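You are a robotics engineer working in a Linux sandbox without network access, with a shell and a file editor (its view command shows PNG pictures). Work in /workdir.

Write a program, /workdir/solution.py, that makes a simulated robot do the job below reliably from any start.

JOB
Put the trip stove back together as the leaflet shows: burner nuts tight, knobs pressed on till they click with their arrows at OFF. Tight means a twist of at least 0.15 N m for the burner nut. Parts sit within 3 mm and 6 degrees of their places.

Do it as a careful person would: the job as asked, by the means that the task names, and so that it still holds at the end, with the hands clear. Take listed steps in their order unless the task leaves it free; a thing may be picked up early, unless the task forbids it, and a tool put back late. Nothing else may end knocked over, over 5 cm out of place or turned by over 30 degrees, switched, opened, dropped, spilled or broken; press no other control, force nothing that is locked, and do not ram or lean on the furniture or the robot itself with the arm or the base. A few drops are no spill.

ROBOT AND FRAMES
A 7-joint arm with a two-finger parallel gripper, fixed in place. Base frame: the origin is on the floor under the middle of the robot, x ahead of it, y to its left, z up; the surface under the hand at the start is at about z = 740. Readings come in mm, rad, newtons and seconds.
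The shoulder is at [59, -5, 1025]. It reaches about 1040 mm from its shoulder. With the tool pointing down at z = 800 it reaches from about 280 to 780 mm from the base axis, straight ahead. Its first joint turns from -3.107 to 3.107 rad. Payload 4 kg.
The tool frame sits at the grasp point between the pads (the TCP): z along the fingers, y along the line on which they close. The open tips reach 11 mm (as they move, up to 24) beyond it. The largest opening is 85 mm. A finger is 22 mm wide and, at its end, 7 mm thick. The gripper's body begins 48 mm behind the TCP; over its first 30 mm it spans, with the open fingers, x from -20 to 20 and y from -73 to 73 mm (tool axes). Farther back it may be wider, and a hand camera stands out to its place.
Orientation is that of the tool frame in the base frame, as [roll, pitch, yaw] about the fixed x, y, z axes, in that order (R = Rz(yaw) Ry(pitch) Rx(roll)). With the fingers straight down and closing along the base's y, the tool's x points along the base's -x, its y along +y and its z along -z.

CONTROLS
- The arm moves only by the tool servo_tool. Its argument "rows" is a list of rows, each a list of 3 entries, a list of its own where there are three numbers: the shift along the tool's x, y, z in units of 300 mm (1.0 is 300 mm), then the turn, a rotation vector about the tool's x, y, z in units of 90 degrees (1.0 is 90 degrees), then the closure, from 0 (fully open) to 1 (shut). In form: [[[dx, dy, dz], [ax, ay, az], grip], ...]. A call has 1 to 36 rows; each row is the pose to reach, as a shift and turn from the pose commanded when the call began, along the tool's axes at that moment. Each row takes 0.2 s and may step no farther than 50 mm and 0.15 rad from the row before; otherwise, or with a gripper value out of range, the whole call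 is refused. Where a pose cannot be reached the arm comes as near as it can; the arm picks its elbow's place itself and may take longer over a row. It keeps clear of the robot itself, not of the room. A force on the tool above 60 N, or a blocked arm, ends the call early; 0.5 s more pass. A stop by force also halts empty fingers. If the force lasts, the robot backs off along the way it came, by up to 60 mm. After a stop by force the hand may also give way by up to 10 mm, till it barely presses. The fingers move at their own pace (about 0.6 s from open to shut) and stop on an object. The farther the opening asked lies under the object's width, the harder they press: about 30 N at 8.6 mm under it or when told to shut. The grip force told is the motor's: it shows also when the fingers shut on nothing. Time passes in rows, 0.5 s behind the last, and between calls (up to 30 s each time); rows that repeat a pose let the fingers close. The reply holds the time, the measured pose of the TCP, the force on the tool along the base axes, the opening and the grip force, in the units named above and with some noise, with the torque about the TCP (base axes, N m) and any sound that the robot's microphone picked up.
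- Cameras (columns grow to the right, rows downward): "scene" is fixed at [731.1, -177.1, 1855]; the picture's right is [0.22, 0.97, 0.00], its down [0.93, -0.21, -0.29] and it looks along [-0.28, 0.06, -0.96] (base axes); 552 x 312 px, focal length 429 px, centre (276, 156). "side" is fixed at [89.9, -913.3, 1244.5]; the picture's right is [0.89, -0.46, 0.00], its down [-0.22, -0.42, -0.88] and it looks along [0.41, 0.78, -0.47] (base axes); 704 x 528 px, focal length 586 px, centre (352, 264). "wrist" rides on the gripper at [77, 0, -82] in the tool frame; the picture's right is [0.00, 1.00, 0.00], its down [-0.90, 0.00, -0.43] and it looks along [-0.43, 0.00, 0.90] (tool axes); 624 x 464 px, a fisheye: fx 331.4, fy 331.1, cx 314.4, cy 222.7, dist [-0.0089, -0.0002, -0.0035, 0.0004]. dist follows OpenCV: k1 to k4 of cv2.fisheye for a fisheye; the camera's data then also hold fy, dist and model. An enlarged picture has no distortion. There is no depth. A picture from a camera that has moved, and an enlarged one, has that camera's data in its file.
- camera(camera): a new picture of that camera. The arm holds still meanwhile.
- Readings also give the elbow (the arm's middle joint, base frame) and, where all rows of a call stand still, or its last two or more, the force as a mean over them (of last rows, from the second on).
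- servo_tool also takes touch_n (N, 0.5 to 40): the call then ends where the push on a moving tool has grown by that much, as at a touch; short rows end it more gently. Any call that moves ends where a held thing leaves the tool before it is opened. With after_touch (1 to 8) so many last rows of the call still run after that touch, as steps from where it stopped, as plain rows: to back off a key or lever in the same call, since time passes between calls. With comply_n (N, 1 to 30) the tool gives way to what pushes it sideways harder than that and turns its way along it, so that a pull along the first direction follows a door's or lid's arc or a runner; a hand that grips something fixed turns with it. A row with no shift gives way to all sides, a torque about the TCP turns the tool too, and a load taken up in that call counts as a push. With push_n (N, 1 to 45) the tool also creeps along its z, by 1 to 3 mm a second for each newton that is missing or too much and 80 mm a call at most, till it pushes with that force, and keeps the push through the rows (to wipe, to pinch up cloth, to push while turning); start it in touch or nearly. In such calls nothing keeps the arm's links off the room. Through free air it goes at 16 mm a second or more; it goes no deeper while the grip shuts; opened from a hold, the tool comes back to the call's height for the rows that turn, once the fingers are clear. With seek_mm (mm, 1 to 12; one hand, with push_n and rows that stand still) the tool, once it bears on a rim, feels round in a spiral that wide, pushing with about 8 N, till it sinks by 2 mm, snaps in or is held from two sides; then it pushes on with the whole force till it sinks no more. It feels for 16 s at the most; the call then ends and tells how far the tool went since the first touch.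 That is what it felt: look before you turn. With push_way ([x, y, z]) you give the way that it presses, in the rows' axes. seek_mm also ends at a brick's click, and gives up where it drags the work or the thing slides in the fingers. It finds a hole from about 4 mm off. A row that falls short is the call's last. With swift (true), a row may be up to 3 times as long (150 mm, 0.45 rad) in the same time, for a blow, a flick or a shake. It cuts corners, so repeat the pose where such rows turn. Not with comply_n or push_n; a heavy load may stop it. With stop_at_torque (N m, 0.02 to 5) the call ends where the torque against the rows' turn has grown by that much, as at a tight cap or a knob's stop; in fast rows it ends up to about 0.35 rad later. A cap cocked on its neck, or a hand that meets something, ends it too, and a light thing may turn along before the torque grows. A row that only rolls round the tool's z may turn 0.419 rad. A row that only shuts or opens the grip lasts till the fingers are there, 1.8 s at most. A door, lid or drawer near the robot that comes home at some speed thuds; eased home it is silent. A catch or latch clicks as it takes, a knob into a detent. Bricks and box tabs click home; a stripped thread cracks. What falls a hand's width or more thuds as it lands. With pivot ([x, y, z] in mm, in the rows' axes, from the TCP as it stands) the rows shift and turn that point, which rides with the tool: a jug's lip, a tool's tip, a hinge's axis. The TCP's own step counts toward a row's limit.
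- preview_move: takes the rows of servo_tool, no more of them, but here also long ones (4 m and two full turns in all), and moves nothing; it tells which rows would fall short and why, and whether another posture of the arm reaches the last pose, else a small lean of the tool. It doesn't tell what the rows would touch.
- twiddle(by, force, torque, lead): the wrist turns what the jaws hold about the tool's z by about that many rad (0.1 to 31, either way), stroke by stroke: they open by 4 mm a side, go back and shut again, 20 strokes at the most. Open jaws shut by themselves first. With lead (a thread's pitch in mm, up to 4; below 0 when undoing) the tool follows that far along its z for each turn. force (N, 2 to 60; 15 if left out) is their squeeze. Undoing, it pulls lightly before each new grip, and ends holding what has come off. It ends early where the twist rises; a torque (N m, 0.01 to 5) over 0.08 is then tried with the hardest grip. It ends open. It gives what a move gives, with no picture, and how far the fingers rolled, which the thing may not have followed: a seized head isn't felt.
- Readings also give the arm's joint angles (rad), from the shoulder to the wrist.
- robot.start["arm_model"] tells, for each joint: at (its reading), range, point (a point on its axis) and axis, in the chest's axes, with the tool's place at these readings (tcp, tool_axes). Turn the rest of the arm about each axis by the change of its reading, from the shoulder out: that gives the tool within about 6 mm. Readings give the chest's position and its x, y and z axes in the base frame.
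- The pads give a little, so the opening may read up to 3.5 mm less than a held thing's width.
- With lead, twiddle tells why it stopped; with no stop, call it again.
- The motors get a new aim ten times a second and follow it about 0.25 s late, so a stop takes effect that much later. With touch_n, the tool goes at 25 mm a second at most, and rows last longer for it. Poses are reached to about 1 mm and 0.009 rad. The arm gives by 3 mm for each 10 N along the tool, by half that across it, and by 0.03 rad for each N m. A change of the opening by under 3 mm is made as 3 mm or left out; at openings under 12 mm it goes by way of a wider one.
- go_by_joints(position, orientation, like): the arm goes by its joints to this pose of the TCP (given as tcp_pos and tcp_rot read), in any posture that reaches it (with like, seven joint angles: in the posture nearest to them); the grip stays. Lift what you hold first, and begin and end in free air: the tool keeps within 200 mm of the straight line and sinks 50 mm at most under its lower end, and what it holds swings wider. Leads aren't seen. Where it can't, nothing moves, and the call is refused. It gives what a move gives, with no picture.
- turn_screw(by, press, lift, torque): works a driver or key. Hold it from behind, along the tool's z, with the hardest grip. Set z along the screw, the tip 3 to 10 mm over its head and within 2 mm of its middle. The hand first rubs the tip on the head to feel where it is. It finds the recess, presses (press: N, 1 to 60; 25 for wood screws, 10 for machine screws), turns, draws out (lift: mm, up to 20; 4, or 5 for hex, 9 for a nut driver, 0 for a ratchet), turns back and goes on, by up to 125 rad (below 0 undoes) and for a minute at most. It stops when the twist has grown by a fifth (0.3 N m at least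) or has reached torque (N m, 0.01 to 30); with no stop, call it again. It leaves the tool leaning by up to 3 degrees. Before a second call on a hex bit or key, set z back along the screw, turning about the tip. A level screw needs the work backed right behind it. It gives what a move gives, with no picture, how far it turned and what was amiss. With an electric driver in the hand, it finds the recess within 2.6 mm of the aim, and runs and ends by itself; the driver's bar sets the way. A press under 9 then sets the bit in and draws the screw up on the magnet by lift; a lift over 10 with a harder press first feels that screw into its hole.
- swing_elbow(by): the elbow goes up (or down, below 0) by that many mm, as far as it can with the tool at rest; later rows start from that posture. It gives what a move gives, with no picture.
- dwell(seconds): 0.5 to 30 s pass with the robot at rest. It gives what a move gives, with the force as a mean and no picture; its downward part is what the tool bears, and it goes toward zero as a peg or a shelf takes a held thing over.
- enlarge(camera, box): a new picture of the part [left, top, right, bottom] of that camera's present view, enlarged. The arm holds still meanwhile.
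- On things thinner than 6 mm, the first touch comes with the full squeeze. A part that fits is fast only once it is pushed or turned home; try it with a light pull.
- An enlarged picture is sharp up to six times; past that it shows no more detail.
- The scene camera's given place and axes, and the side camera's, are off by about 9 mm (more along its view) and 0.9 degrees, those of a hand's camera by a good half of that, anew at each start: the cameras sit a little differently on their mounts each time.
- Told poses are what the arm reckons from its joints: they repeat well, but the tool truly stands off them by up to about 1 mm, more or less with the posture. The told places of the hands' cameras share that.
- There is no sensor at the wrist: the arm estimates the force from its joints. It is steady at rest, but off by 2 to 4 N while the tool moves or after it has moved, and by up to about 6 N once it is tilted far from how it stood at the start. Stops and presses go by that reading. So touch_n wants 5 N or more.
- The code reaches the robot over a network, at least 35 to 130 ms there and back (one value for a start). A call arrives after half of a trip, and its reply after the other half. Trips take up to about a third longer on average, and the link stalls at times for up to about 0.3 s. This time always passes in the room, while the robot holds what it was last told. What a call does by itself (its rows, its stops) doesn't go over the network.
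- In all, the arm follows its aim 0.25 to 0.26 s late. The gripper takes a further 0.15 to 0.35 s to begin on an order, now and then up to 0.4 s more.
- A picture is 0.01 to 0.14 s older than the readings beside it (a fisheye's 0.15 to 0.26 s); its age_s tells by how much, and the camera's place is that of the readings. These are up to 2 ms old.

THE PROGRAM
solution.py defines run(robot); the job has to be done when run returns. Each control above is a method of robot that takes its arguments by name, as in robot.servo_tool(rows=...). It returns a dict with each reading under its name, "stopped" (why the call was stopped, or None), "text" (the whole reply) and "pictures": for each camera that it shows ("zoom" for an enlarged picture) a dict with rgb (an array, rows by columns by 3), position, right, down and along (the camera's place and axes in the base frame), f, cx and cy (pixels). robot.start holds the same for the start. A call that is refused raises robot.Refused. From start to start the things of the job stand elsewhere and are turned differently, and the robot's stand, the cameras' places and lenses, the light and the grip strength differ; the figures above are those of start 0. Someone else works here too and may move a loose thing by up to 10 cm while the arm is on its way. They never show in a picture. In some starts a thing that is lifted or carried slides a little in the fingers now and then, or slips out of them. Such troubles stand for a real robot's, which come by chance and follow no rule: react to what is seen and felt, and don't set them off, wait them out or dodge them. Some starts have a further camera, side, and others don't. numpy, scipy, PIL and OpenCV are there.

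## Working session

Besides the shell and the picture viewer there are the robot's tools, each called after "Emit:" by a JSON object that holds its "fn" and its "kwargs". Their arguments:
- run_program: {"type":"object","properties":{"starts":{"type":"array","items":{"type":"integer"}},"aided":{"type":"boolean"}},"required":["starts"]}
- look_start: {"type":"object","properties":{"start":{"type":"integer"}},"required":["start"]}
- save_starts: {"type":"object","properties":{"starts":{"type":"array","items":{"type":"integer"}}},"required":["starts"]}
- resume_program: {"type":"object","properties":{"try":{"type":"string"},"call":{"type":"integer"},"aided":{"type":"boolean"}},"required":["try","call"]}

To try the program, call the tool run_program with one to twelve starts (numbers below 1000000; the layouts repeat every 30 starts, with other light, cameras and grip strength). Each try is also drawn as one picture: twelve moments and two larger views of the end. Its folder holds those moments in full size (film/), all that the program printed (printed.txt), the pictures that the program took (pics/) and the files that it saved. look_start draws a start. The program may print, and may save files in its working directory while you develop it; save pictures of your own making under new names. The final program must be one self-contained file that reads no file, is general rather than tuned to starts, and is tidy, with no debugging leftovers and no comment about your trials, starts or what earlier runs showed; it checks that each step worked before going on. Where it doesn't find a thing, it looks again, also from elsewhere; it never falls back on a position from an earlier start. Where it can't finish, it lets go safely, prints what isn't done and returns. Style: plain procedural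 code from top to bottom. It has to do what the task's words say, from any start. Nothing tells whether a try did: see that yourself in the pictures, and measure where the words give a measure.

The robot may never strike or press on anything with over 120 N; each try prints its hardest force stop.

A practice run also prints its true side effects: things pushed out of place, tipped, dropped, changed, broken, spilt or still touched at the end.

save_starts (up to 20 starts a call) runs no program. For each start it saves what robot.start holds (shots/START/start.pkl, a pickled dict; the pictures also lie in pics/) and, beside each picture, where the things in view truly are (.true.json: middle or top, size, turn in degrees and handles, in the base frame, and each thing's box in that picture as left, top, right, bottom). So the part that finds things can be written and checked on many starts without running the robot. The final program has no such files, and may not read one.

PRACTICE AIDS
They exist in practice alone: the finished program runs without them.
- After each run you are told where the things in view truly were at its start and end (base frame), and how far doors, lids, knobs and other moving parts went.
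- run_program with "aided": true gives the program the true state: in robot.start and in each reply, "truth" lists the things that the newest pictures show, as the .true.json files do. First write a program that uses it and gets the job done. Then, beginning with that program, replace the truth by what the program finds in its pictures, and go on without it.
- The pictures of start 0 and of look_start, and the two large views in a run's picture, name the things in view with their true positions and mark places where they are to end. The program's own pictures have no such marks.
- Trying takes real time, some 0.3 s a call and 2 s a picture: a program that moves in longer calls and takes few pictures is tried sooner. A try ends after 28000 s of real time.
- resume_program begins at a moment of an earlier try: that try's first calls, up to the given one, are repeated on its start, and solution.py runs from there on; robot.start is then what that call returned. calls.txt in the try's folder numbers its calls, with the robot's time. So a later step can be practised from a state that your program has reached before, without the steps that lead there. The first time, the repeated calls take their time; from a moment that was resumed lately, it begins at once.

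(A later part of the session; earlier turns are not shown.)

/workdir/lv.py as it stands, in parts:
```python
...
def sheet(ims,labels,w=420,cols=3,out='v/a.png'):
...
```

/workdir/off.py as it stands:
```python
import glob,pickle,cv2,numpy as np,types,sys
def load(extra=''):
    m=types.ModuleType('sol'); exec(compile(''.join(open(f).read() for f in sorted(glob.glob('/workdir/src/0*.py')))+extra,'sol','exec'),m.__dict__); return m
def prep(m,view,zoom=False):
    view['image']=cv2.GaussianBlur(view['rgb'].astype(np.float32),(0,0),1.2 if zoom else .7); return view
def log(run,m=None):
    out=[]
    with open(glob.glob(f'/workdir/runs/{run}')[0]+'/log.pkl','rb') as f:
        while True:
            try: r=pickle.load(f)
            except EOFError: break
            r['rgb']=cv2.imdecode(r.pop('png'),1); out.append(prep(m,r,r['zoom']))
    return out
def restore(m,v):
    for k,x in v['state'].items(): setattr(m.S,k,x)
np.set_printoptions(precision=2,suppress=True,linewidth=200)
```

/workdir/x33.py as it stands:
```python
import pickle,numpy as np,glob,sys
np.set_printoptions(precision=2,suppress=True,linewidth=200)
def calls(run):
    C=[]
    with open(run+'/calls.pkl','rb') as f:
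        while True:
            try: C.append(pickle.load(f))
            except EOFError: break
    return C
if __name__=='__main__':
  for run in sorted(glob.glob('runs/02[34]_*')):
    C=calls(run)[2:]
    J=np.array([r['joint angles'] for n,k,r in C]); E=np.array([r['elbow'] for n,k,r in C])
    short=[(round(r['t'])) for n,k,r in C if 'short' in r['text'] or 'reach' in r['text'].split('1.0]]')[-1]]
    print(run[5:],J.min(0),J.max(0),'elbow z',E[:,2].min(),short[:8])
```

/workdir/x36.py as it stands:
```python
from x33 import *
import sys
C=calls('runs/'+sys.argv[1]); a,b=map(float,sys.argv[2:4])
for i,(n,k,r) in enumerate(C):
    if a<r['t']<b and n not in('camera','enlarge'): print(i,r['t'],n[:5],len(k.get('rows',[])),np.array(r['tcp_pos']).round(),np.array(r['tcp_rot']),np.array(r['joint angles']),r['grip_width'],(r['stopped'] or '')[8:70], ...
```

```bash
cd /workdir && cat > x37.py <<'E'
import off,lv,sys,numpy as np,cv2
M=off.load()
ims,ls=[],[]
for a in sys.argv[1:]:
    n,t=a.split(':'); L=off.log('025_start'+n)
    V=[v for v in L if v['tag']=='find_fallen' and v['t']>float(t)][:6]
    for v in V[:1]+V[3:6:2]:
        ims.append(v['rgb']); ls.append('%s %.0f'%(n,v['t']))
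lv.sheet(ims,ls,w=330,cols=3 if len(ims)<10 else 6)
E
python3 x37.py 10:944 1:1280 5:970 5:1360 16:851 27:888 29:1033 13:886
```

```text
(no output)
```

View /workdir/v/a.png

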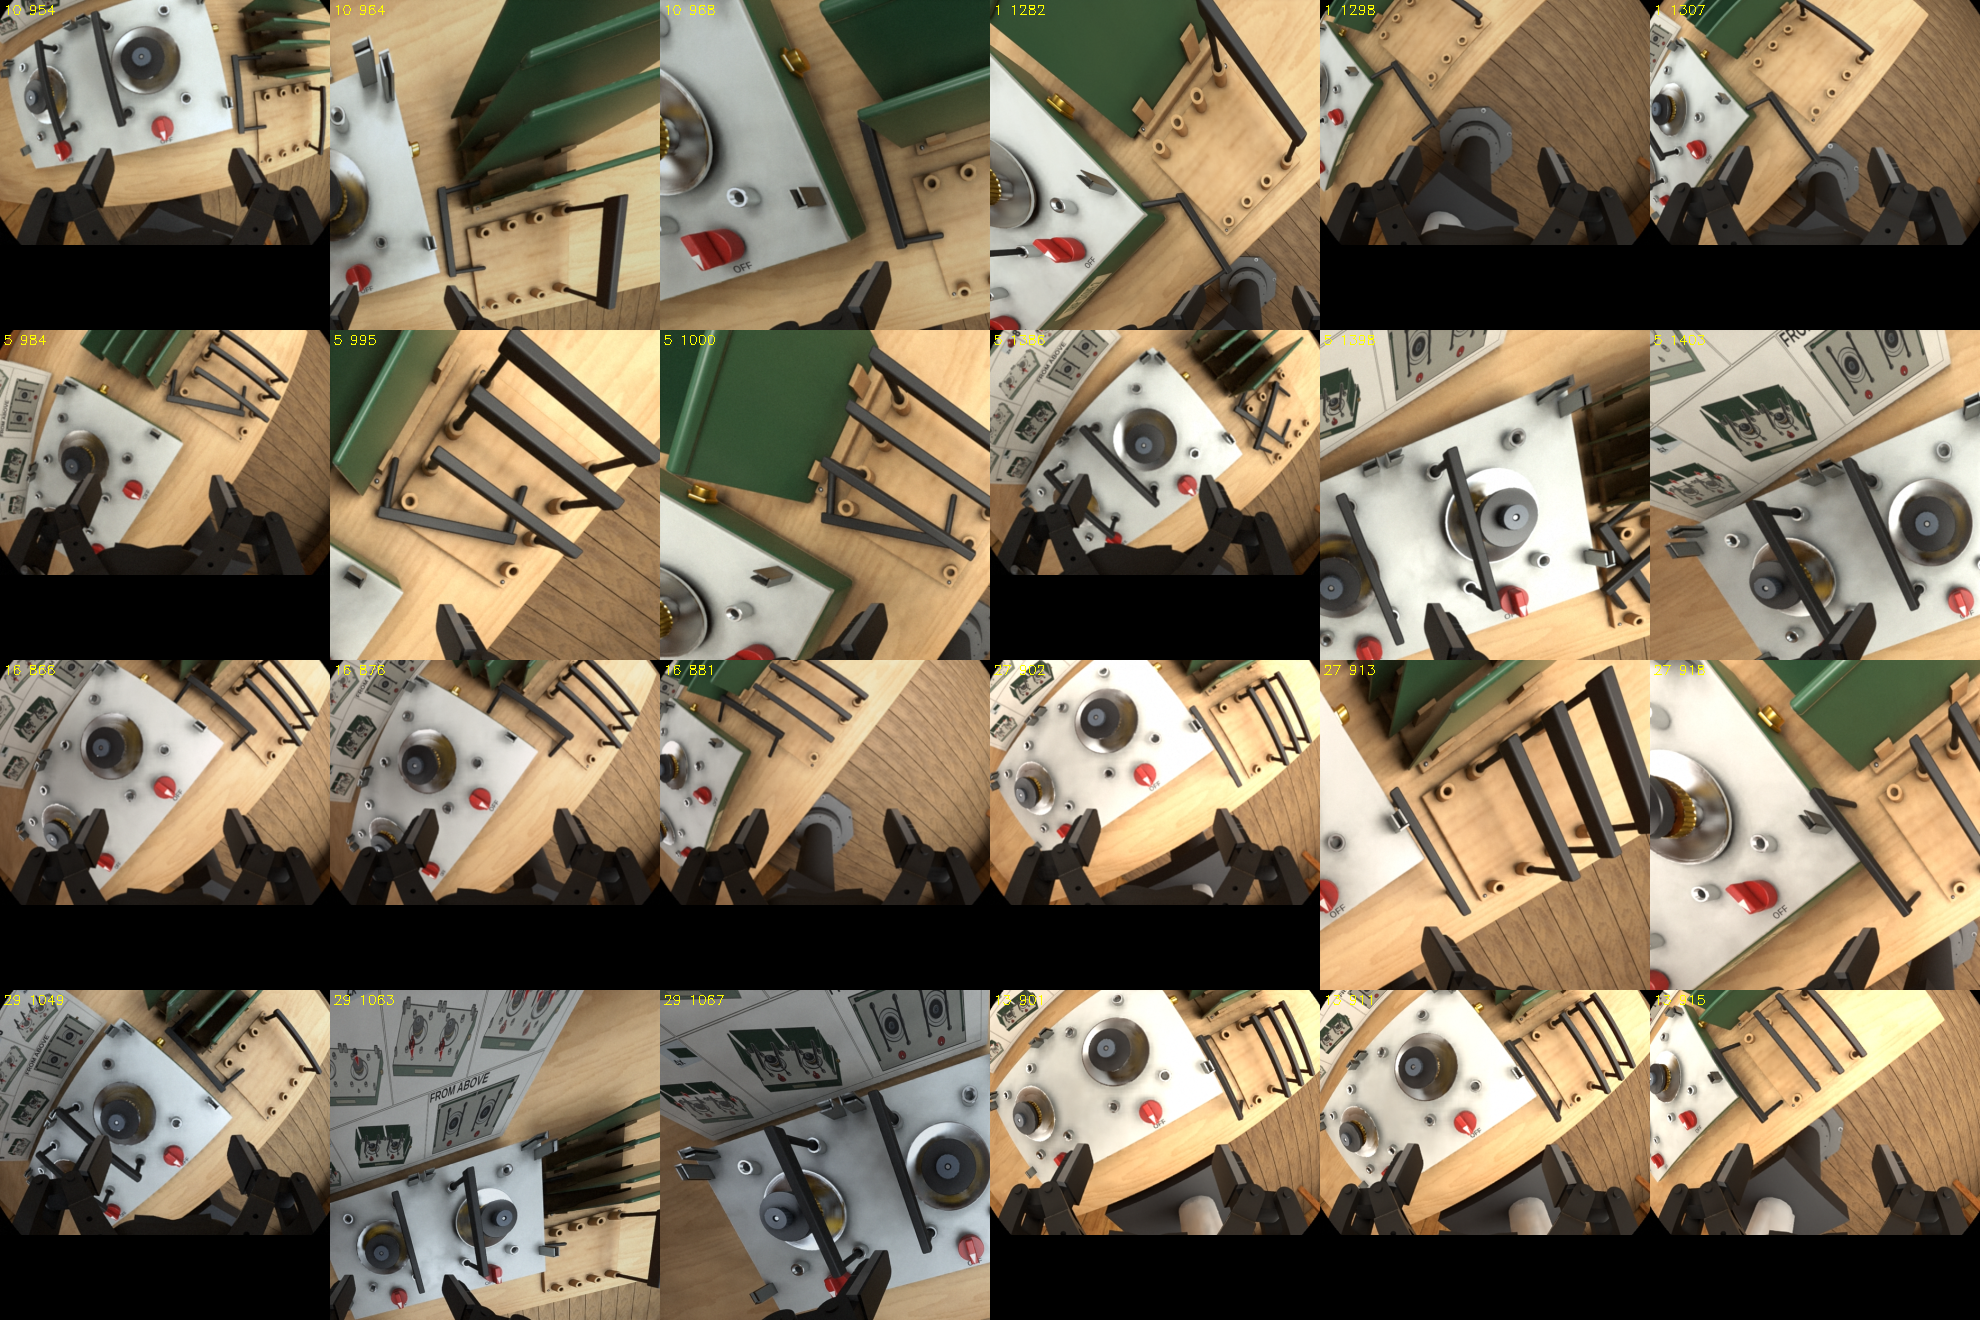

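```bash
cd /workdir && grep -E "LOST" runs/01[2-9]_*/say.txt runs/02[02-5]_*/say.txt runs/01[2-9]_*/printed.txt 2>/dev/null | grep -E "bar|screen" | sort -u -t: -k2 | cut -c1-150 | grep -v "^runs/02[25]"; awk -F'[][]' '$2>960 && $2<1040' runs/025_start13/say.txt | cut -c1-150 | grep -v "^ "; awk -F'[][]' '$2>985 && $2<1030' runs/025_start28/say.txt | cut -c1-150 | grep -v "^ "; python3 x36.py 025_start13 972 985;  python3 x36.py 025_start28 993 1004
```

```text
runs/013_start13/say.txt:[ 110.6] LOST grate bar 0.086, 0.735, 0.738]
runs/020_start4/say.txt:[ 113.9] LOST grate bar None
runs/020_start6/say.txt:[ 174.6] LOST grate bar None
runs/020_start13/say.txt:[ 187.7] LOST grate bar None
runs/020_start4/say.txt:[ 197.4] LOST grate bar None
runs/012_start13/say.txt:[ 760.9] LOST windscreen 0.003, 1.096, -0.714]
runs/016_start13/say.txt:[ 767.7] LOST grate bar , 0.44, 0.14]
runs/012_start13/say.txt:[ 783.6] LOST windscreen .21, 0.33, 0.23]
runs/012_start13/say.txt:[ 808.0] LOST windscreen 0.054, 1.047, -0.628]
runs/019_start7/say.txt:[1132.3] LOST windscreen None
[ 963.1] settled [-0.41 -0.46 20.6 ] [ 0.09 -0.06  0.16]
[ 965.3] insert grate bar (0, 0) gap 0.2 [ 0.11 -0.14] [0.5, 0.1, 1.1] 9.7 stopped in row 6: th
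[ 968.6] there grate bar False [-0.3   0.15  0.  ] 0.96
[ 978.6] grasp grate bar short -0.0  lean -0.00 open 26 
[ 979.9] shut 9.9 26.9 [1.2, 0.0, 1.4]
[ 981.1] unsure grate bar 0.8 2.6
[ 981.6] unsure grate bar 0.0 21.3
[ 982.6] unsure grate bar 0.0 21.5
[ 983.7] LOST grate bar None
[ 994.8] there grate bar True [ 0.52  7.03 -0.67] 0.83
[1003.9] grasp grate bar short -0.8  lean -0.00 open 26 
[1005.4] shut 10.4 26.6 [1.1, -5.0, -0.8]
[1012.7] end grate bar [ 1.38  0.23 -0.  ] 1.00
[1016.4] settled [ 0.2   0.26 19.66] [ 0.09 -0.11  0.04]
[1018.2] insert grate bar (0, 0) gap -0.1 [0.67 0.16] [-1.6, -1.5, 9.2] 9.7 
[1022.1] there grate bar False [ 0.62 -0.12  0.  ] 1.00
[1031.4] grasp grate bar short -0.0  lean -0.00 open 26 
[1032.7] shut 9.7 26.7 [0.3, 0.5, 0.2]
[1036.8] DROP 8
[1036.8] unsure grate bar 19.2 0.1
[1037.8] unsure grate bar 19.2 0.0
[1038.8] LOST grate bar None
[ 987.7] there grate bar True [-0.73 -5.17  0.01] 0.62
[ 997.3] grasp grate bar short 0.3  lean -0.00 open 26 
[ 998.5] shut 10.0 28.0 [-2.6, 1.5, -1.4]
[ 999.9] unsure grate bar 0.0 20.7
[1000.9] unsure grate bar 0.0 20.6
[1001.9] unsure grate bar 0.0 20.0
[1002.9] LOST grate bar None
[1014.1] there grate bar True [-0.01 -1.03 -0.21] 0.60
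[1020.5] grasp grate bar short -0.2  lean -0.00 open 26 
[1021.9] shut 10.0 27.5 [-3.0, 1.1, -0.4]
[1028.3] end grate bar [ 0.19  0.13 -0.  ] 1.00
301 974.3 servo 24 [ 312. -317.  877.] [-3.14 -0.    0.01] [-0.72  0.44  0.26  1.91 -0.16  0.81  1.07] 26.0  
302 975.5 servo 1 [ 310. -317.  842.] [-3.14 -0.    0.  ] [-0.73  0.51  0.24  1.95 -0.18  0.71  1.09] 26.0  
303 976.4 servo 1 [ 310. -316.  842.] [-3.14 -0.    0.01] [-0.73  0.51  0.24  1.95 -0.18  0.71  1.09] 26.0  
304 978.6 servo 8 [ 310. -316.  812.] [-3.14 -0.    0.01] [-0.75  0.57  0.22  1.98 -0.21  0.62  1.11] 26.0  
305 979.9 servo 1 [ 310. -316.  813.] [-3.14 -0.    0.  ] [-0.75  0.56  0.22  1.98 -0.21  0.62  1.11] 9.9  
306 981.1 servo 3 [ 311. -317.  841.] [-3.14 -0.    0.01] [-0.74  0.51  0.23  1.95 -0.18  0.7   1.09] 0.8  
307 981.6 servo 2 [ 310. -316.  841.] [-3.14 -0.    0.01] [-0.74  0.51  0.23  1.95 -0.18  0.7   1.09] 0.0 in row 1: the held thing left the tool; the commanded pose is  
308 982.6 servo 2 [ 310. -316.  841.] [-3.14 -0.    0.01] [-0.74  0.51  0.23  1.95 -0.18  0.7   1.09] 0.0  
309 983.7 servo 2 [ 310. -316.  841.] [-3.14 -0.    0.01] [-0.74  0.51  0.23  1.95 -0.18  0.7   1.09] 0.0  
310 984.9 servo 1 [ 310. -316.  841.] [-3.14 -0.    0.01] [-0.74  0.51  0.23  1.95 -0.18  0.7   1.09] 16.8  
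328 993.5 servo 1 [552.  28. 843.] [-3.14  0.    0.79] [ 0.05  0.65 -0.    1.63 -0.    0.86  0.73] 26.4  
329 994.3 servo 1 [552.  26. 843.] [-3.14  0.    0.78] [ 0.05  0.66 -0.    1.63 -0.    0.86  0.74] 26.4  
330 995.1 servo 1 [551.  28. 844.] [-3.14  0.    0.79] [ 0.05  0.65 -0.    1.63 -0.    0.86  0.73] 26.4  
331 997.3 servo 8 [551.  27. 813.] [-3.14  0.    0.79] [ 0.05  0.7  -0.    1.66  0.    0.79  0.73] 26.4  
332 998.5 servo 1 [550.  29. 813.] [-3.13  0.    0.79] [ 0.05  0.7  -0.01  1.66 -0.    0.79  0.73] 10.0  
333 999.9 servo 3 [552.  28. 842.] [-3.14  0.    0.79] [ 0.05  0.66 -0.01  1.63  0.    0.86  0.73] 0.0 in row 3: the held thing left the tool; the commanded pose is  
334 1000.9 servo 2 [552.  28. 842.] [-3.14  0.    0.78] [ 0.05  0.66 -0.01  1.63  0.    0.86  0.73] 0.0  
335 1001.9 servo 2 [552.  28. 842.] [-3.14  0.    0.79] [ 0.05  0.66 -0.01  1.63  0.    0.86  0.73] 0.0  
336 1002.9 servo 2 [552.  28. 842.] [-3.14  0.    0.79] [ 0.05  0.66 -0.01  1.63  0.    0.86  0.73] 0.0  
```

```bash
cd /workdir && wc -l src/*.py && cat src/01_head.py src/02_arm.py
```

```text
   96 src/01_head.py
  132 src/02_arm.py
  221 src/03_see.py
  129 src/04_stove.py
  157 src/05_parts.py
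   94 src/05b_strays.py
  172 src/06_plan.py
  182 src/07_take.py
  168 src/08_set.py
  205 src/09_job.py
   42 src/dev.py
    9 src/t1.py
    6 src/t2.py
    4 src/t3.py
   10 src/t4.py
   52 src/t5.py
   29 src/t6.py
   34 src/t7.py
   29 src/t8.py
 1771 total
"""Puts the two-burner trip stove back together, step by step as its leaflet shows.

Lengths are in mm and angles in rad. A pose is a pair (position, 3x3 axes) in the base frame.
The stove's frame has its origin in the middle of the white top, x to the right and y to the back.
A part's frame has its origin in the middle of its foot and z up; its x runs along a bar or a
screen, and against the arrow of a knob. A bar that lies on its side counts as a kind of its own:
its foot is the lower face of its rail, and its legs point along -y.
"""
from functools import partial
from types import SimpleNamespace

import cv2
import numpy as np
from scipy.ndimage import map_coordinates
from scipy.optimize import least_squares
from scipy.spatial.transform import Rotation

UP = np.array([0.0, 0.0, 1.0])
FLIP = np.diag([1.0, -1.0, -1.0])

# The robot.
FULL_OPENING = 85.2
WRIST_LENGTH = 309.5
WRIST_RANGE = (254.0, 725.0)
HEADING_RANGE = 2.55
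ELBOW_SWING = 1.25
HOME_JOINTS = [0.0, 0.3, 0.0, 1.6, 0.0, 1.2, 0.0]

# The stove.
TABLE_Z = 740.0
STOVE_HEIGHT = 55.0
POSTS = [(-95, 15), (95, 15)]
STUD_TIP = 49.0
STEMS = [(-95, -90), (95, -90)]
SOCKETS = [(x, y) for x in (-140, -50, 50, 140) for y in (-55, 85)]
BAR_PLACES = [(x, 15, np.pi / 2) for x in (-50, 50, 140, -140)]
SCREEN_PLACES = [(-200.5, 10.4, np.pi / 2), (-98, 112.4, 0), (98, 112.4, 0), (200.5, 10.4, np.pi / 2)]

# Points round the stove to look down on (x, y, z), from how far, and how far round them to search.
FIRST_SURVEY = [(345, 40, 60, 260, 170), (340, -140, 15, 260, 170), (20, -190, -55, 330, 290),
                (-380, -140, -55, 350, 290), (-400, 140, -55, 350, 290)]
SECOND_SURVEY = [(-290, 230, -55, 300, 260), (-500, 0, -55, 300, 260), (-220, -200, -55, 300, 260),
                 (150, -200, -55, 300, 260), (400, -80, 15, 300, 260), (380, 120, 60, 260, 220)]

# The parts. half: half length and half width; width: what the jaws read on it; tips: how high over
# its foot the fingertips hold it; seat: its foot over the stove's top; entry: how far over that it
# meets its post, stem or socket; circles: radius and height of its rim, foot and hole; rack: its
# foot over the table.
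PAN, BRASS, COPPER, PLATE, NUT = "drip pan", "brass ring", "copper ring", "burner plate", "burner nut"
KNOB, BAR, SCREEN, LYING_BAR = "knob", "grate bar", "windscreen", "lying bar"
ROUND, RACKED = (PAN, BRASS, COPPER, PLATE, NUT, KNOB), (BAR, SCREEN)
KINDS = {
    PAN: dict(half=(52, 52), height=16, width=32, tips=6, seat=0, entry=49, circles=[(51.7, 10.3)]),
    BRASS: dict(half=(27, 27), height=8, width=53.5, tips=1.2, seat=16, entry=33, ribs=29,
                circles=[(26.4, 8), (26.3, 0)]),
    COPPER: dict(half=(21, 21), height=8, width=41.2, tips=1.2, seat=24, entry=25, ribs=23,
                 circles=[(20.45, 8), (20.45, 0)]),
    PLATE: dict(half=(29, 29), height=8, width=57.4, tips=1.2, seat=32, entry=17, circles=[(28.6, 8), (28.3, 0), (4.9, 8)]),
    NUT: dict(half=(12, 12), height=10.5, width=23.5, tips=1.5, seat=40, entry=9, circles=[(11.5, 10.5), (11.2, 1.5), (3.4, 10.5)]),
    KNOB: dict(half=(17, 17), height=24.5, width=33.6, tips=1.5, seat=1.5, entry=12, circles=[(16.9, 11.5), (16.9, 0)]),
    BAR: dict(half=(78, 5), height=63, width=10, tips=41, seat=0, entry=12, rack=8, rounding=2),
    SCREEN: dict(half=(90, 3), height=108, width=3.5, tips=61, seat=0, entry=24, rack=8, rounding=3),
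    LYING_BAR: dict(half=(78, 6), height=10, width=12.8, tips=1.0),
}

# What the program knows at the moment: the last reading, the pose and grip last asked for, the
# camera's correction, the stove's pose, the loose parts in sight and the parts that are mounted.
S = SimpleNamespace()


class GiveUp(Exception):
    """A step that cannot be finished."""


def about_z(angle):
    return Rotation.from_rotvec(angle * UP).as_matrix()


def wrap(angle):
    return (angle + np.pi) % (2 * np.pi) - np.pi


def yaw_of(axes):
    return np.arctan2(axes[1, 0] - axes[0, 1], axes[0, 0] + axes[1, 1])


def tilt_of(axes):
    return np.arccos(np.clip(axes[2, 2], -1, 1))


def on_stove(x, y, z=0.0):
    return S.stove[0] + S.stove[1] @ np.array([x, y, z], float)


def back_heading():
    return yaw_of(S.stove[1]) + np.pi / 2


# ---------------------------------------------------------------- the arm

def tool_pose():
    return np.array(S.now["tcp_pos"], float), Rotation.from_euler("xyz", S.now["tcp_rot"]).as_matrix()


def attitude(heading, lean=0.0):
    """Fingers down, the camera towards heading, the wrist leaning over the camera by lean."""
    return about_z(heading) @ Rotation.from_rotvec([0, lean, 0]).as_matrix() @ FLIP


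def tip_length(opening):
    return np.interp(opening, [0, 17, 30.5, 42.5, 55, 68.5, 85.2], [23.6, 24, 23.4, 22.1, 19.6, 16.6, 10.7])


def bearing(point):
    return np.arctan2(point[1] - S.shoulder[1], point[0] - S.shoulder[0])


def wrist_of(pose):
    return pose[0] - WRIST_LENGTH * pose[1][:, 2]


def reach_fault(pose):
    """How far, roughly in mm, a pose lies outside of what the arm reaches with ease."""
    wrist = wrist_of(pose)
    span = wrist - S.shoulder
    roll = abs(wrap(yaw_of(pose[1] @ FLIP) - bearing(wrist)))
    distance = np.linalg.norm(span)
    return max(0, WRIST_RANGE[0] - distance, distance - WRIST_RANGE[1], 170 - np.hypot(*span[:2]),
               200 * (roll - HEADING_RANGE))


def between(start, end, step=42.0):
    """Poses from start to end. The hand turns the way that its last joint has room for."""
    first, last = yaw_of(start[1] @ FLIP), yaw_of(end[1] @ FLIP)
    tilts = [Rotation.from_matrix(about_z(-h) @ pose[1] @ FLIP).as_rotvec() for h, pose in ((first, start), (last, end))]
    turn = wrap(last - first)
    if abs(turn) > 0.6:
        bearings = bearing(wrist_of(start)), bearing(wrist_of(end))
        roll = S.now["joint angles"][6] if start is S.aim else 0.0
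        turn = bearings[1] + wrap(last - bearings[1]) - (bearings[0] + roll + wrap(first - bearings[0] - roll))
    angle = np.hypot(turn, np.linalg.norm(tilts[1] - tilts[0]))
    count = int(max(1, np.ceil(np.linalg.norm(end[0] - start[0]) / step), np.ceil(angle / 0.135)))
    return [(start[0] + t * (end[0] - start[0]),
             about_z(first + t * turn) @ Rotation.from_rotvec(tilts[0] + t * (tilts[1] - tilts[0])).as_matrix() @ FLIP)
            for t in np.arange(1, count + 1) / count]


def follow(poses, **options):
    """Sends the poses as rows. True if the tool got to the last one."""
    for first in range(0, len(poses), 36):
        batch = poses[first:first + 36]
        origin, axes = S.aim
        rows = [[list((p - origin) @ axes / 300), list(Rotation.from_matrix(axes.T @ a).as_rotvec() / (np.pi / 2)),
                 S.closure] for p, a in batch]
        S.now = S.robot.servo_tool(rows=rows, **options)
        if S.now["stopped"] or "out of reach" in S.now["text"]:
            S.aim = tool_pose()
            return False
        S.aim = batch[-1]
    return True


def pause():
    follow([S.aim] * 2)


def catch_up():
    """At rest in free air: takes over the tool's pose if it is not where the aim was reckoned to be."""
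    position, axes = tool_pose()
    turned = Rotation.from_matrix(axes.T @ S.aim[1]).magnitude() > 0.03
    astray = turned or np.linalg.norm(position - S.aim[0]) > 3
    if astray:
        S.aim = position, axes if turned else S.aim[1]
        say("caught up", turned)
    return astray


def move(position, axes=None, step=42.0, **options):
    return follow(between(S.aim, (np.array(position, float), S.aim[1] if axes is None else axes), step), **options)


def rise(height, **options):
    return move(S.aim[0] + height * UP, **options)


def lower_to(height, touch, line=UP):
    """Goes down along a line till the TCP is at a height or something is touched. Gives how far over it it ends."""
    (position, axes), slope = S.aim, line / line[2]
    move(position + slope * (height - position[2]), step=4, touch_n=touch)
    if "line" in (S.now["stopped"] or ""):
        S.aim = position + slope * (tool_pose()[0][2] - position[2]), axes
    return tool_pose()[0][2] - height


def settle(position, axes, point=(0, 0, 0)):
    """Moves to a pose in free air and takes out what is left of the error at a point of the tool's frame.
    True if it got there."""
    arrived = move(position, axes)
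    for _ in range(4):
        here = tool_pose()
        turn = Rotation.from_matrix(axes @ here[1].T).as_rotvec()
        mend = Rotation.from_rotvec(0.7 * turn * (abs(turn) > 0.007) * np.any(point)).as_matrix()
        error = position + axes @ point - here[0] - mend @ here[1] @ point
        if not arrived or np.hypot(*error[:2]) < 0.45 and abs(error[2]) < 1.5 and np.allclose(mend, np.eye(3)):
            break
        arrived = move(S.aim[0] + 0.7 * error, mend @ S.aim[1])
    if arrived:
        S.aim = np.array(position, float), S.aim[1]
    return arrived


def jaws(opening):
    S.closure = float(np.clip(1 - opening / FULL_OPENING, 0, 1))
    follow([S.aim])


def go_home(heading):
    """Brings the arm into its elbow-up posture, high over the table."""
    rise(max(0.0, 1090 - S.aim[0][2]))
    position = about_z(heading) @ [370, 0, 1100] + S.shoulder * [1, 1, 0]
    axes = attitude(heading, -0.25)
    try:
        S.now = S.robot.go_by_joints(position=list(position), like=[heading] + HOME_JOINTS[1:],
                                     orientation=list(Rotation.from_matrix(axes).as_euler("xyz")))
        S.aim = tool_pose()
    except S.robot.Refused:
        move(position, axes)
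    pause()
```

```bash
cd /workdir && cat src/06_plan.py src/07_take.py
```

```text
# ---------------------------------------------------------------- keeping clear of things

def stove_boxes():
    local = [(0, 0, 208, 123, 2, 0), (218, 40, 6, 20, 2, -8), (0, 112, 198, 6, 2, 24)]
    local += [(x, y, 5, 6, 3, 24) for x in (-200.5, 200.5) for y in (-79, 100)]
    local += [(x, y, 0, 0, 9, 12) for x, y in SOCKETS] + [(x, y, 0, 0, 4, 13) for x, y in STEMS]
    local += [(x, y, 0, 0, radius, top) for x, y in POSTS for radius, top in ((9, 32), (3, STUD_TIP))]
    return [[*on_stove(x, y)[:2], yaw_of(S.stove[1]), a, b, rounding, S.stove[0][2] + top]
            for x, y, a, b, rounding, top in local]


def obstacles(but=None):
    parts = [part for part in S.loose + S.mounted if part is not but]
    racks = [[*part["pose"][0][:2], yaw_of(part["pose"][1]), 80, 16, 10, part["pose"][0][2] + 22]
             for part in S.loose if part["kind"] in RACKED]
    return np.array(stove_boxes() + racks + [footprint(part["kind"], part["pose"]) for part in parts])


def hand_shape(opening, held=None):
    """Balls (x, y, z, radius) in the tool's frame that fill the hand and the part that it holds."""
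    half, tip = opening / 2, tip_length(opening)
    finger = [(x, half + 3.5, tip - 3.5, 4) for x in (-7.5, 0, 7.5)] + [(x, half + 4.5, tip - 20, 5.5) for x in (-6, 6)]
    finger += [(x, half + 9, tip - 40, 9) for x in (-4, 4)]
    finger += [(0, half + 19, tip - 54, 14), (0, 34 + 0.27 * opening, -60, 18), (0, 20, -68, 22)]
    balls = [(x, side * y, z, radius) for x, y, z, radius in finger for side in (-1, 1)]
    balls += [(0, 0, -115, 46), (0, 0, -175, 48), (0, 0, -240, 52), (0, 0, -310, 65), (*(S.mount[0] - 10 * UP), 28)]
    if held is not None:
        rim = RIMS[held["kind"]][::5, :3] * [1, 1, 0]
        balls += [(*point, 2) for point in held["grip"][0] + (np.vstack([rim, -rim, rim / 2]) + 2 * UP) @ held["grip"][1].T]
    return np.array(balls, float)


def ball_places(poses, shape):
    return np.array([position + shape[:, :3] @ axes.T for position, axes in poses])


def room_gap(poses, shape):
    """The least distance to the leaflet and to the end of the stretch of table that is looked over."""
    places = ball_places(poses, shape)
    (origin, axes), half = S.leaflet
    x, y, z = np.moveaxis((places - origin) @ axes, -1, 0)
    leaflet = np.maximum.reduce([abs(x) - half, (0.5 * z - y) / 1.12, y - 200, z - 290])
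    return (np.minimum(leaflet, 650 + (places - S.stove[0]) @ S.stove[1][:, 0]) - shape[:, 3]).min()


def clearance(poses, shape, boxes):
    places = ball_places(poses, shape)
    beside, over = side_distance(places, boxes), places[..., 2, None] - boxes[:, 6]
    gaps = np.hypot(beside.clip(0), over.clip(0)) + np.minimum(np.maximum(beside, over), 0) - shape[:, 3, None]
    return min(gaps.min(), room_gap(poses, shape))


def route(stops, shape, margin):
    """Poses through the stops, raised where something is in the way and kept within reach."""
    poses = [stops[0]] + [pose for a, b in zip(stops, stops[1:]) for pose in between(a, b, 14)]
    places, boxes = ball_places(poses, shape), obstacles()
    room = (shape[:, 3, None] + margin) ** 2 - side_distance(places, boxes).clip(0) ** 2
    floors = np.where(room > 0, boxes[:, 6] + np.sqrt(room.clip(0)), 0).max(-1)
    floors = np.maximum(floors, S.stove[0][2] - STOVE_HEIGHT + margin + shape[:, 3])
    heights = np.array([pose[0][2] for pose in poses]) + (floors - places[..., 2]).max(1).clip(0)
    heights = np.array([heights[max(0, i - 4):i + 5].max() for i in range(len(poses))])
    heights = np.minimum(np.maximum.accumulate(heights), np.maximum.accumulate(heights[::-1])[::-1])
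    path = []
    for i in [*range(0, len(poses) - 1, 3), len(poses) - 1]:
        position, axes = np.array([*poses[i][0][:2], heights[i]]), poses[i][1]
        span = wrist_of((position, axes)) - S.shoulder
        limits = np.sqrt(np.maximum(np.square(WRIST_RANGE) - span[2] ** 2, 170 ** 2))
        position[:2] += span[:2] * (np.clip(np.hypot(*span[:2]), *limits) / np.hypot(*span[:2]) - 1)
        path.append((position, axes))
    return path + [stops[-1]]


def travel(goal, held=None):
    """Takes the hand, with what it holds, to a pose by a way that is free. True if it got there."""
    if held is None and abs(S.now["joint angles"][2]) > ELBOW_SWING:
        say("posture", S.now["joint angles"])
        go_home(bearing(S.stove[0]))
    shape = hand_shape(max(S.now["grip_width"], (1 - S.closure) * FULL_OPENING), held)
    ends = [(pose[0] - S.stove[0]) @ S.stove[1] for pose in (S.aim, goal)]
    choices = [[S.aim, goal]]
    for (x, y, z), axes in zip(ends, (S.aim[1], goal[1])):
        if y > 40:
            choices += [[S.aim, (on_stove(x + shift, 20, z), axes), goal] for shift in (0, -50)]
    margin = 16 if held is None else 12 + depth_of(held["kind"])
    paths = [route(stops, shape, margin) for stops in choices]
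    path = min(paths, key=lambda poses: len(poses) + max(0, 30 - room_gap(poses[2:-2] or poses, shape)))
    rows = []
    for pose in path:
        last = rows[-1] if rows else S.aim
        way = pose[0] - last[0]
        if np.linalg.norm(way) + 100 * np.linalg.norm(pose[1] - last[1]) > 0.01:
            rest = 2 if abs(way[2]) > 8 > np.hypot(*way[:2]) else 0
            rows += [last] * rest + between(last, pose, 40) if way[2] < 0 else between(last, pose, 40) + [pose] * rest
    arrived = follow(rows + [goal] * 2)
    if arrived and catch_up():
        arrived = follow(between(S.aim, goal) + [goal])
    return arrived


def depth_of(kind):
    """How far the fingers reach down a part: so far it may slide and still be held."""
    return KINDS[kind]["height"] - KINDS[kind]["tips"]


def holding(kind, pose, lean):
    """The tool's pose that holds a part, heading along its x. The pads take a screen wholly under its bead."""
    spec, axes = KINDS[kind], pose[1] @ attitude(0, lean)
    aside = np.clip(20 * lean, -4, 4) if spec["height"] < 12 else 0
    corner = 11 * abs(np.sin(lean)) * (-1 if kind == SCREEN else 1)
    tips = pose[0] + pose[1] @ [-aside, 0, spec["tips"] + corner]
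    return tips - axes[:, 2] * tip_length(spec["width"]), axes


def grip_of(tool, pose):
    """A part's pose in the tool's frame."""
    return (pose[0] - tool[0]) @ tool[1], tool[1].T @ pose[1]


def carrying(pose, grip):
    """The tool's pose that puts a gripped part at a pose."""
    axes = pose[1] @ grip[1].T
    return pose[0] - axes @ grip[0], axes


def lifted(pose, height, line=UP):
    return pose[0] + height * line, pose[1]


def plan_grasp(part, place, avoid=()):
    """The best way to take a part and set it at a place: the tool's pose at the part, the opening to
    come with, and the part's pose as it is taken and as it is to stand."""
    kind, (position, axes) = part["kind"], part["pose"]
    width, yaw, circuit = KINDS[kind]["width"], yaw_of(axes), np.arange(-3, 3, 0.2)
    if kind == KNOB:
        ways = [(0, turn, yaw_of(place[1]) + turn) for turn in circuit]
    elif kind in ROUND:
        ways = [(0, back_heading() + turn - yaw, back_heading()) for turn in circuit]
    elif kind in RACKED:
        ways = [(0, turn, yaw_of(place[1]) + other) for turn in (0, np.pi) for other in (0, np.pi)]
    else:
        ways = [(along, turn, yaw_of(place[1]) + turn + other)
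                for along in (0, -20, 20, -40, 40) for turn in (0, np.pi) for other in (0, -0.5, 0.5)]
    boxes, lift = obstacles(part), 40 if kind == SCREEN else 80
    best = (np.inf,)
    for along, turn, final in ways:
        taken, placed = (position + along * axes[:, 0], axes @ about_z(turn)), (place[0], about_z(final))
        for lean in sorted(np.arange(-0.48, 0.41, 0.04), key=abs):
            pick, put = holding(kind, taken, lean), holding(kind, placed, lean)
            cost = (60 if kind in ROUND else 400) * abs(lean) + 3 * abs(wrap(yaw + turn - final)) + abs(along) / 5
            cost += 4 * abs(wrap(final - back_heading())) + 20 * sum(abs(wrap(yaw + turn - other)) < 0.5 for other in avoid)
            cost += 150 * abs(pick[1][2, 1]) + 10 * sum(reach_fault(pose) for pose in (pick, lifted(pick, lift), put, lifted(put, 70)))
            for spare in (16, 12, 9):
                if cost >= best[0]:
                    break
                gap = clearance([pick, lifted(pick, 30)], hand_shape(width + spare), boxes)
                gap = min(gap, clearance([put], hand_shape(width + 8)[10:], boxes))
                total = cost + (16 - spare) + 0.5 * max(0, 20 - gap) + 10 * max(0, 5 - gap)
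                if total < best[0]:
                    best = total, pick, width + spare, taken, placed
    return best[1:]


def hover(pick, part):
    """A pose over a grasp from which the camera sees all of the part."""
    rim = part["pose"][0] + RIMS[part["kind"]][:, :3] @ part["pose"][1].T
    shape, boxes = hand_shape(KINDS[part["kind"]]["width"] + 16), obstacles()
    choices = [(pick[0] + height * UP - back * pick[1][:, 0] * [1, 1, 0], pick[1])
               for height in (65, 90, 125) for back in (0, 25, 50)]
    return min(choices, key=lambda pose: 10 * reach_fault(pose) + 0.05 * np.linalg.norm(pose[0] - pick[0])
               + 60 * behind_stove(camera_at(pose)[0], rim).mean() + max(0, 15 - clearance([pose], shape, boxes)))


# ---------------------------------------------------------------- taking a part

def top_of(kind, pose):
    return pose[0] + pose[1][:, 2] * KINDS[kind]["height"]


def look_at(kind, pose):
    return look(top_of(kind, pose), KINDS[kind]["half"][0] * 1.15 + 10)


def in_hand(kind):
    """Whether the shut jaws are on a part of a kind. If they seem not to be, they are read once more at rest."""
    def felt():
        return abs(S.now["grip_width"] - KINDS[kind]["width"]) < 3.5 and S.now["grip_width"] > 1.5 and S.now["grip_force"] > 8

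    if not felt():
        say("unsure", kind, S.now["grip_width"], S.now["grip_force"])
        pause()
    return felt()


def alike(kind):
    return RACKED if kind in RACKED else ROUND


def choose(kind):
    """The loose part of a kind to take next. Looks round the table when none is known."""
    for again in (False, True, None):
        known = sorted((part for part in S.loose if part["kind"] == kind), key=lambda part: -part["score"])
        if known:
            return min(known[:missing(kind)], key=lambda part: np.linalg.norm(part["pose"][0] - S.shoulder) - 60 * part["score"])
        if again is not None:
            survey(alike(kind), again)
    raise GiveUp(f"no loose {kind} was found")


def closer_look(part, pick):
    """Looks at a part from just over it. Gives it as it lies now, or None if it is not there."""
    kind, (position, axes) = part["kind"], part["pose"]
    travel(hover(pick, part))
    view = look(top_of(kind, part["pose"]), KINDS[kind]["half"][0] + 55)
    forget(part)
    if kind in RACKED:
        found = find_kind(view, kind, position, 60, yaw_of(axes) + np.arange(-0.1, 0.11, 0.025), 0.5)
        for other in found:
            note(other)
        found = [other for other in found if abs((other["pose"][0] - position) @ axes[:, 1]) < 16]
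    else:
        note_parts(view, [other for other in alike(kind) if other != kind], position, 85)
        found = find_kind(view, kind, position, 30, least=0.45)
    if not found:
        return None
    fresh = found[0]
    if kind == KNOB:
        fresh["pose"] = arrow_pose(view, fresh["pose"])
    S.loose = [other for other in S.loose if not overlap(fresh, other) and not overlap(other, fresh)] + [fresh]
    return fresh


def look_round(point, kind):
    """Searches the table round a point from higher up."""
    travel(viewpoint(table_point(point, kind) + KINDS[kind]["height"] * UP, 290))
    note_parts(look(), alike(kind), point, 220)


def look_about(point, distance, radius=0.0):
    """Three views of a point: from either side and from the robot's. With a radius, they are enlarged."""
    shape, boxes, views = hand_shape(FULL_OPENING), obstacles(), []
    S.closure = 0.0
    for side in (-0.37, 0, 0.37):
        slants = {} if side else dict(slants=(0.3, 0.2, 0.45, 0.1, 0.6, -0.1, -0.25))
        poses = [viewpoint(point, distance + more, **slants) for more in (0, 30, 60, 100)]
        poses = [lifted(pose, side * distance, pose[1][:, 1]) for pose in poses]
        travel(min(poses, key=lambda pose: max(0, 25 - clearance([pose], shape, boxes))))
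        views.append(look(point, radius) if radius else look())
    return views


def seen_near(kind, pose, thorough=False):
    """The pose of a part that stands at about a pose, or None. thorough: judged from three sides."""
    starts = [(0, y, 0) for y in ((0, -3, 3) if kind in RACKED else (0,))]
    if thorough:
        views = look_about(top_of(kind, pose), 220, KINDS[kind]["half"][0] * 1.15 + 10)
        starts += [(0, y, z) for y, z in ((0, 4), (-6, 0), (6, 0))]
        slack = (2, 2, 3, 0, 0.02, 0.02) if kind in RACKED else (2, 2, 3, 0.03, 0.03, 0)
    else:
        views = [look_at(kind, pose)]
        slack = (2, 2, 0, 0, 0, 0.01) if kind in RACKED else (2, 2, 1, 0, 0, 0)
    seen, score = best_fit(views, OUTLINES[kind], pose, starts, slack, 0.8 if thorough else 0.6)
    say("there", kind, thorough, grip_of(pose, seen)[0], "%.2f" % score)
    return seen if score > (0.55 if thorough else 0.4) else None


def is_there(kind, pose, thorough=False):
    """Looks whether a part stands at a pose. A bar or a screen may lean a little in its sockets or its slot."""
    seen = seen_near(kind, pose, thorough)
    return seen is not None and (abs(grip_of(pose, seen)[0]) < [3, 6 if kind in RACKED else 3, 3.5]).all()


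def make_room(part, opening):
    """With the open fingers round a screen's bead, tips it in its slot away from a close neighbour."""
    across = part["pose"][1][:, 1]
    gaps = [(other["pose"][0] - part["pose"][0]) @ across for other in S.loose if other["kind"] == SCREEN and other is not part]
    shift = sum(np.sign(gap) * np.clip(34 + opening / 2 - abs(gap), 0, 7) for gap in gaps)
    say("room", np.array(gaps), shift)
    if abs(shift) > 1:
        lower_to(S.aim[0][2] - 28, 7)
        move(S.aim[0] - shift * across)


def grasp(part, plan):
    """Takes a part and draws it out of its rack. Gives what is held, or None."""
    kind, fallen = part["kind"], "fallen" in part
    pick, opening, taken, placed = plan
    line = taken[1][:, 2]
    above = lifted(pick, depth_of(kind) + 8, line)
    S.closure = 1 - opening / FULL_OPENING
    if np.linalg.norm(above[1] - S.aim[1]) > 0.3 or np.hypot(*(above[0] - S.aim[0])[:2]) > 8:
        travel(lifted(above, 22, line))
    if not settle(*above) or kind in ROUND and not fallen and not is_there(kind, taken):
        rise(40)
        return None
    if kind == SCREEN and not fallen:
        make_room(part, opening)
    short = lower_to(pick[0][2], 7, line)
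    say("grasp", kind, "short %.1f" % short, (S.now["stopped"] or "")[:20], "lean %.2f" % -np.arcsin(pick[1][:, 0] @ line), "open", opening, "FALLEN" * fallen)
    if short < (16 if kind == SCREEN else 3 + 2 * fallen):
        if S.now["stopped"]:
            rise(1.2)
        jaws(0)
    say("shut", S.now["grip_width"], S.now["grip_force"], S.now["ft_force"])
    if not in_hand(kind):
        jaws(opening)
        move(*lifted(S.aim, depth_of(kind) + 30, line))
        return None
    grip = grip_of(tool_pose(), taken)[0] * [1, 0, 1], grip_of(pick, taken)[1]
    forget(part)
    if kind not in ROUND or fallen:
        rise(28, step=10)
    S.held = dict(kind=kind, grip=grip, pitch=np.arcsin(pick[1][:, 0] @ line), fallen=fallen,
                  origin=part.get("origin", taken), placed=grip_of(S.stove, placed))
    return S.held


def let_go(kind):
    jaws(KINDS[kind]["width"] + {BAR: 7, SCREEN: 22}.get(kind, 10))
    rise(depth_of(kind) + 36)
    pause()
    S.held = None


def set_down(held, pose):
    """Sets a held part down on the table, or in its rack, where it feels for a screen's slot."""
    kind, (position, axes) = held["kind"], pose
    for y in (0, 3.5, -3.5, 0) if kind == SCREEN else (0,):
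        goal = carrying((position + y * axes[:, 1], axes), held["grip"])
        if not travel(lifted(goal, depth_of(kind) + 30), held) and not in_hand(kind):
            break
        settle(*lifted(goal, depth_of(kind) + 25))
        if lower_to(goal[0][2] - 5, 8) < 9:
            break
    let_go(kind)


def fetch(kind, place, avoid):
    """Finds a loose part and takes it. Gives what is held, or None."""
    part = choose(kind)
    plan = plan_grasp(part, place, avoid)
    for _ in range(3):
        S.closure = 1 - min(FULL_OPENING, KINDS[kind]["width"] + 16) / FULL_OPENING
        fresh = closer_look(part, plan[0])
        if fresh is None:
            look_round(part["pose"][0], kind)
            return None
        shift = (fresh["pose"][0] - part["pose"][0]) @ part["pose"][1]
        part, plan = fresh, plan_grasp(fresh, place, avoid)
        if np.hypot(*shift[:2]) < 12 and (kind in ROUND or abs(shift[1]) < 4):
            break
    avoid.append(yaw_of(plan[2][1]))
    return grasp(part, plan)
```

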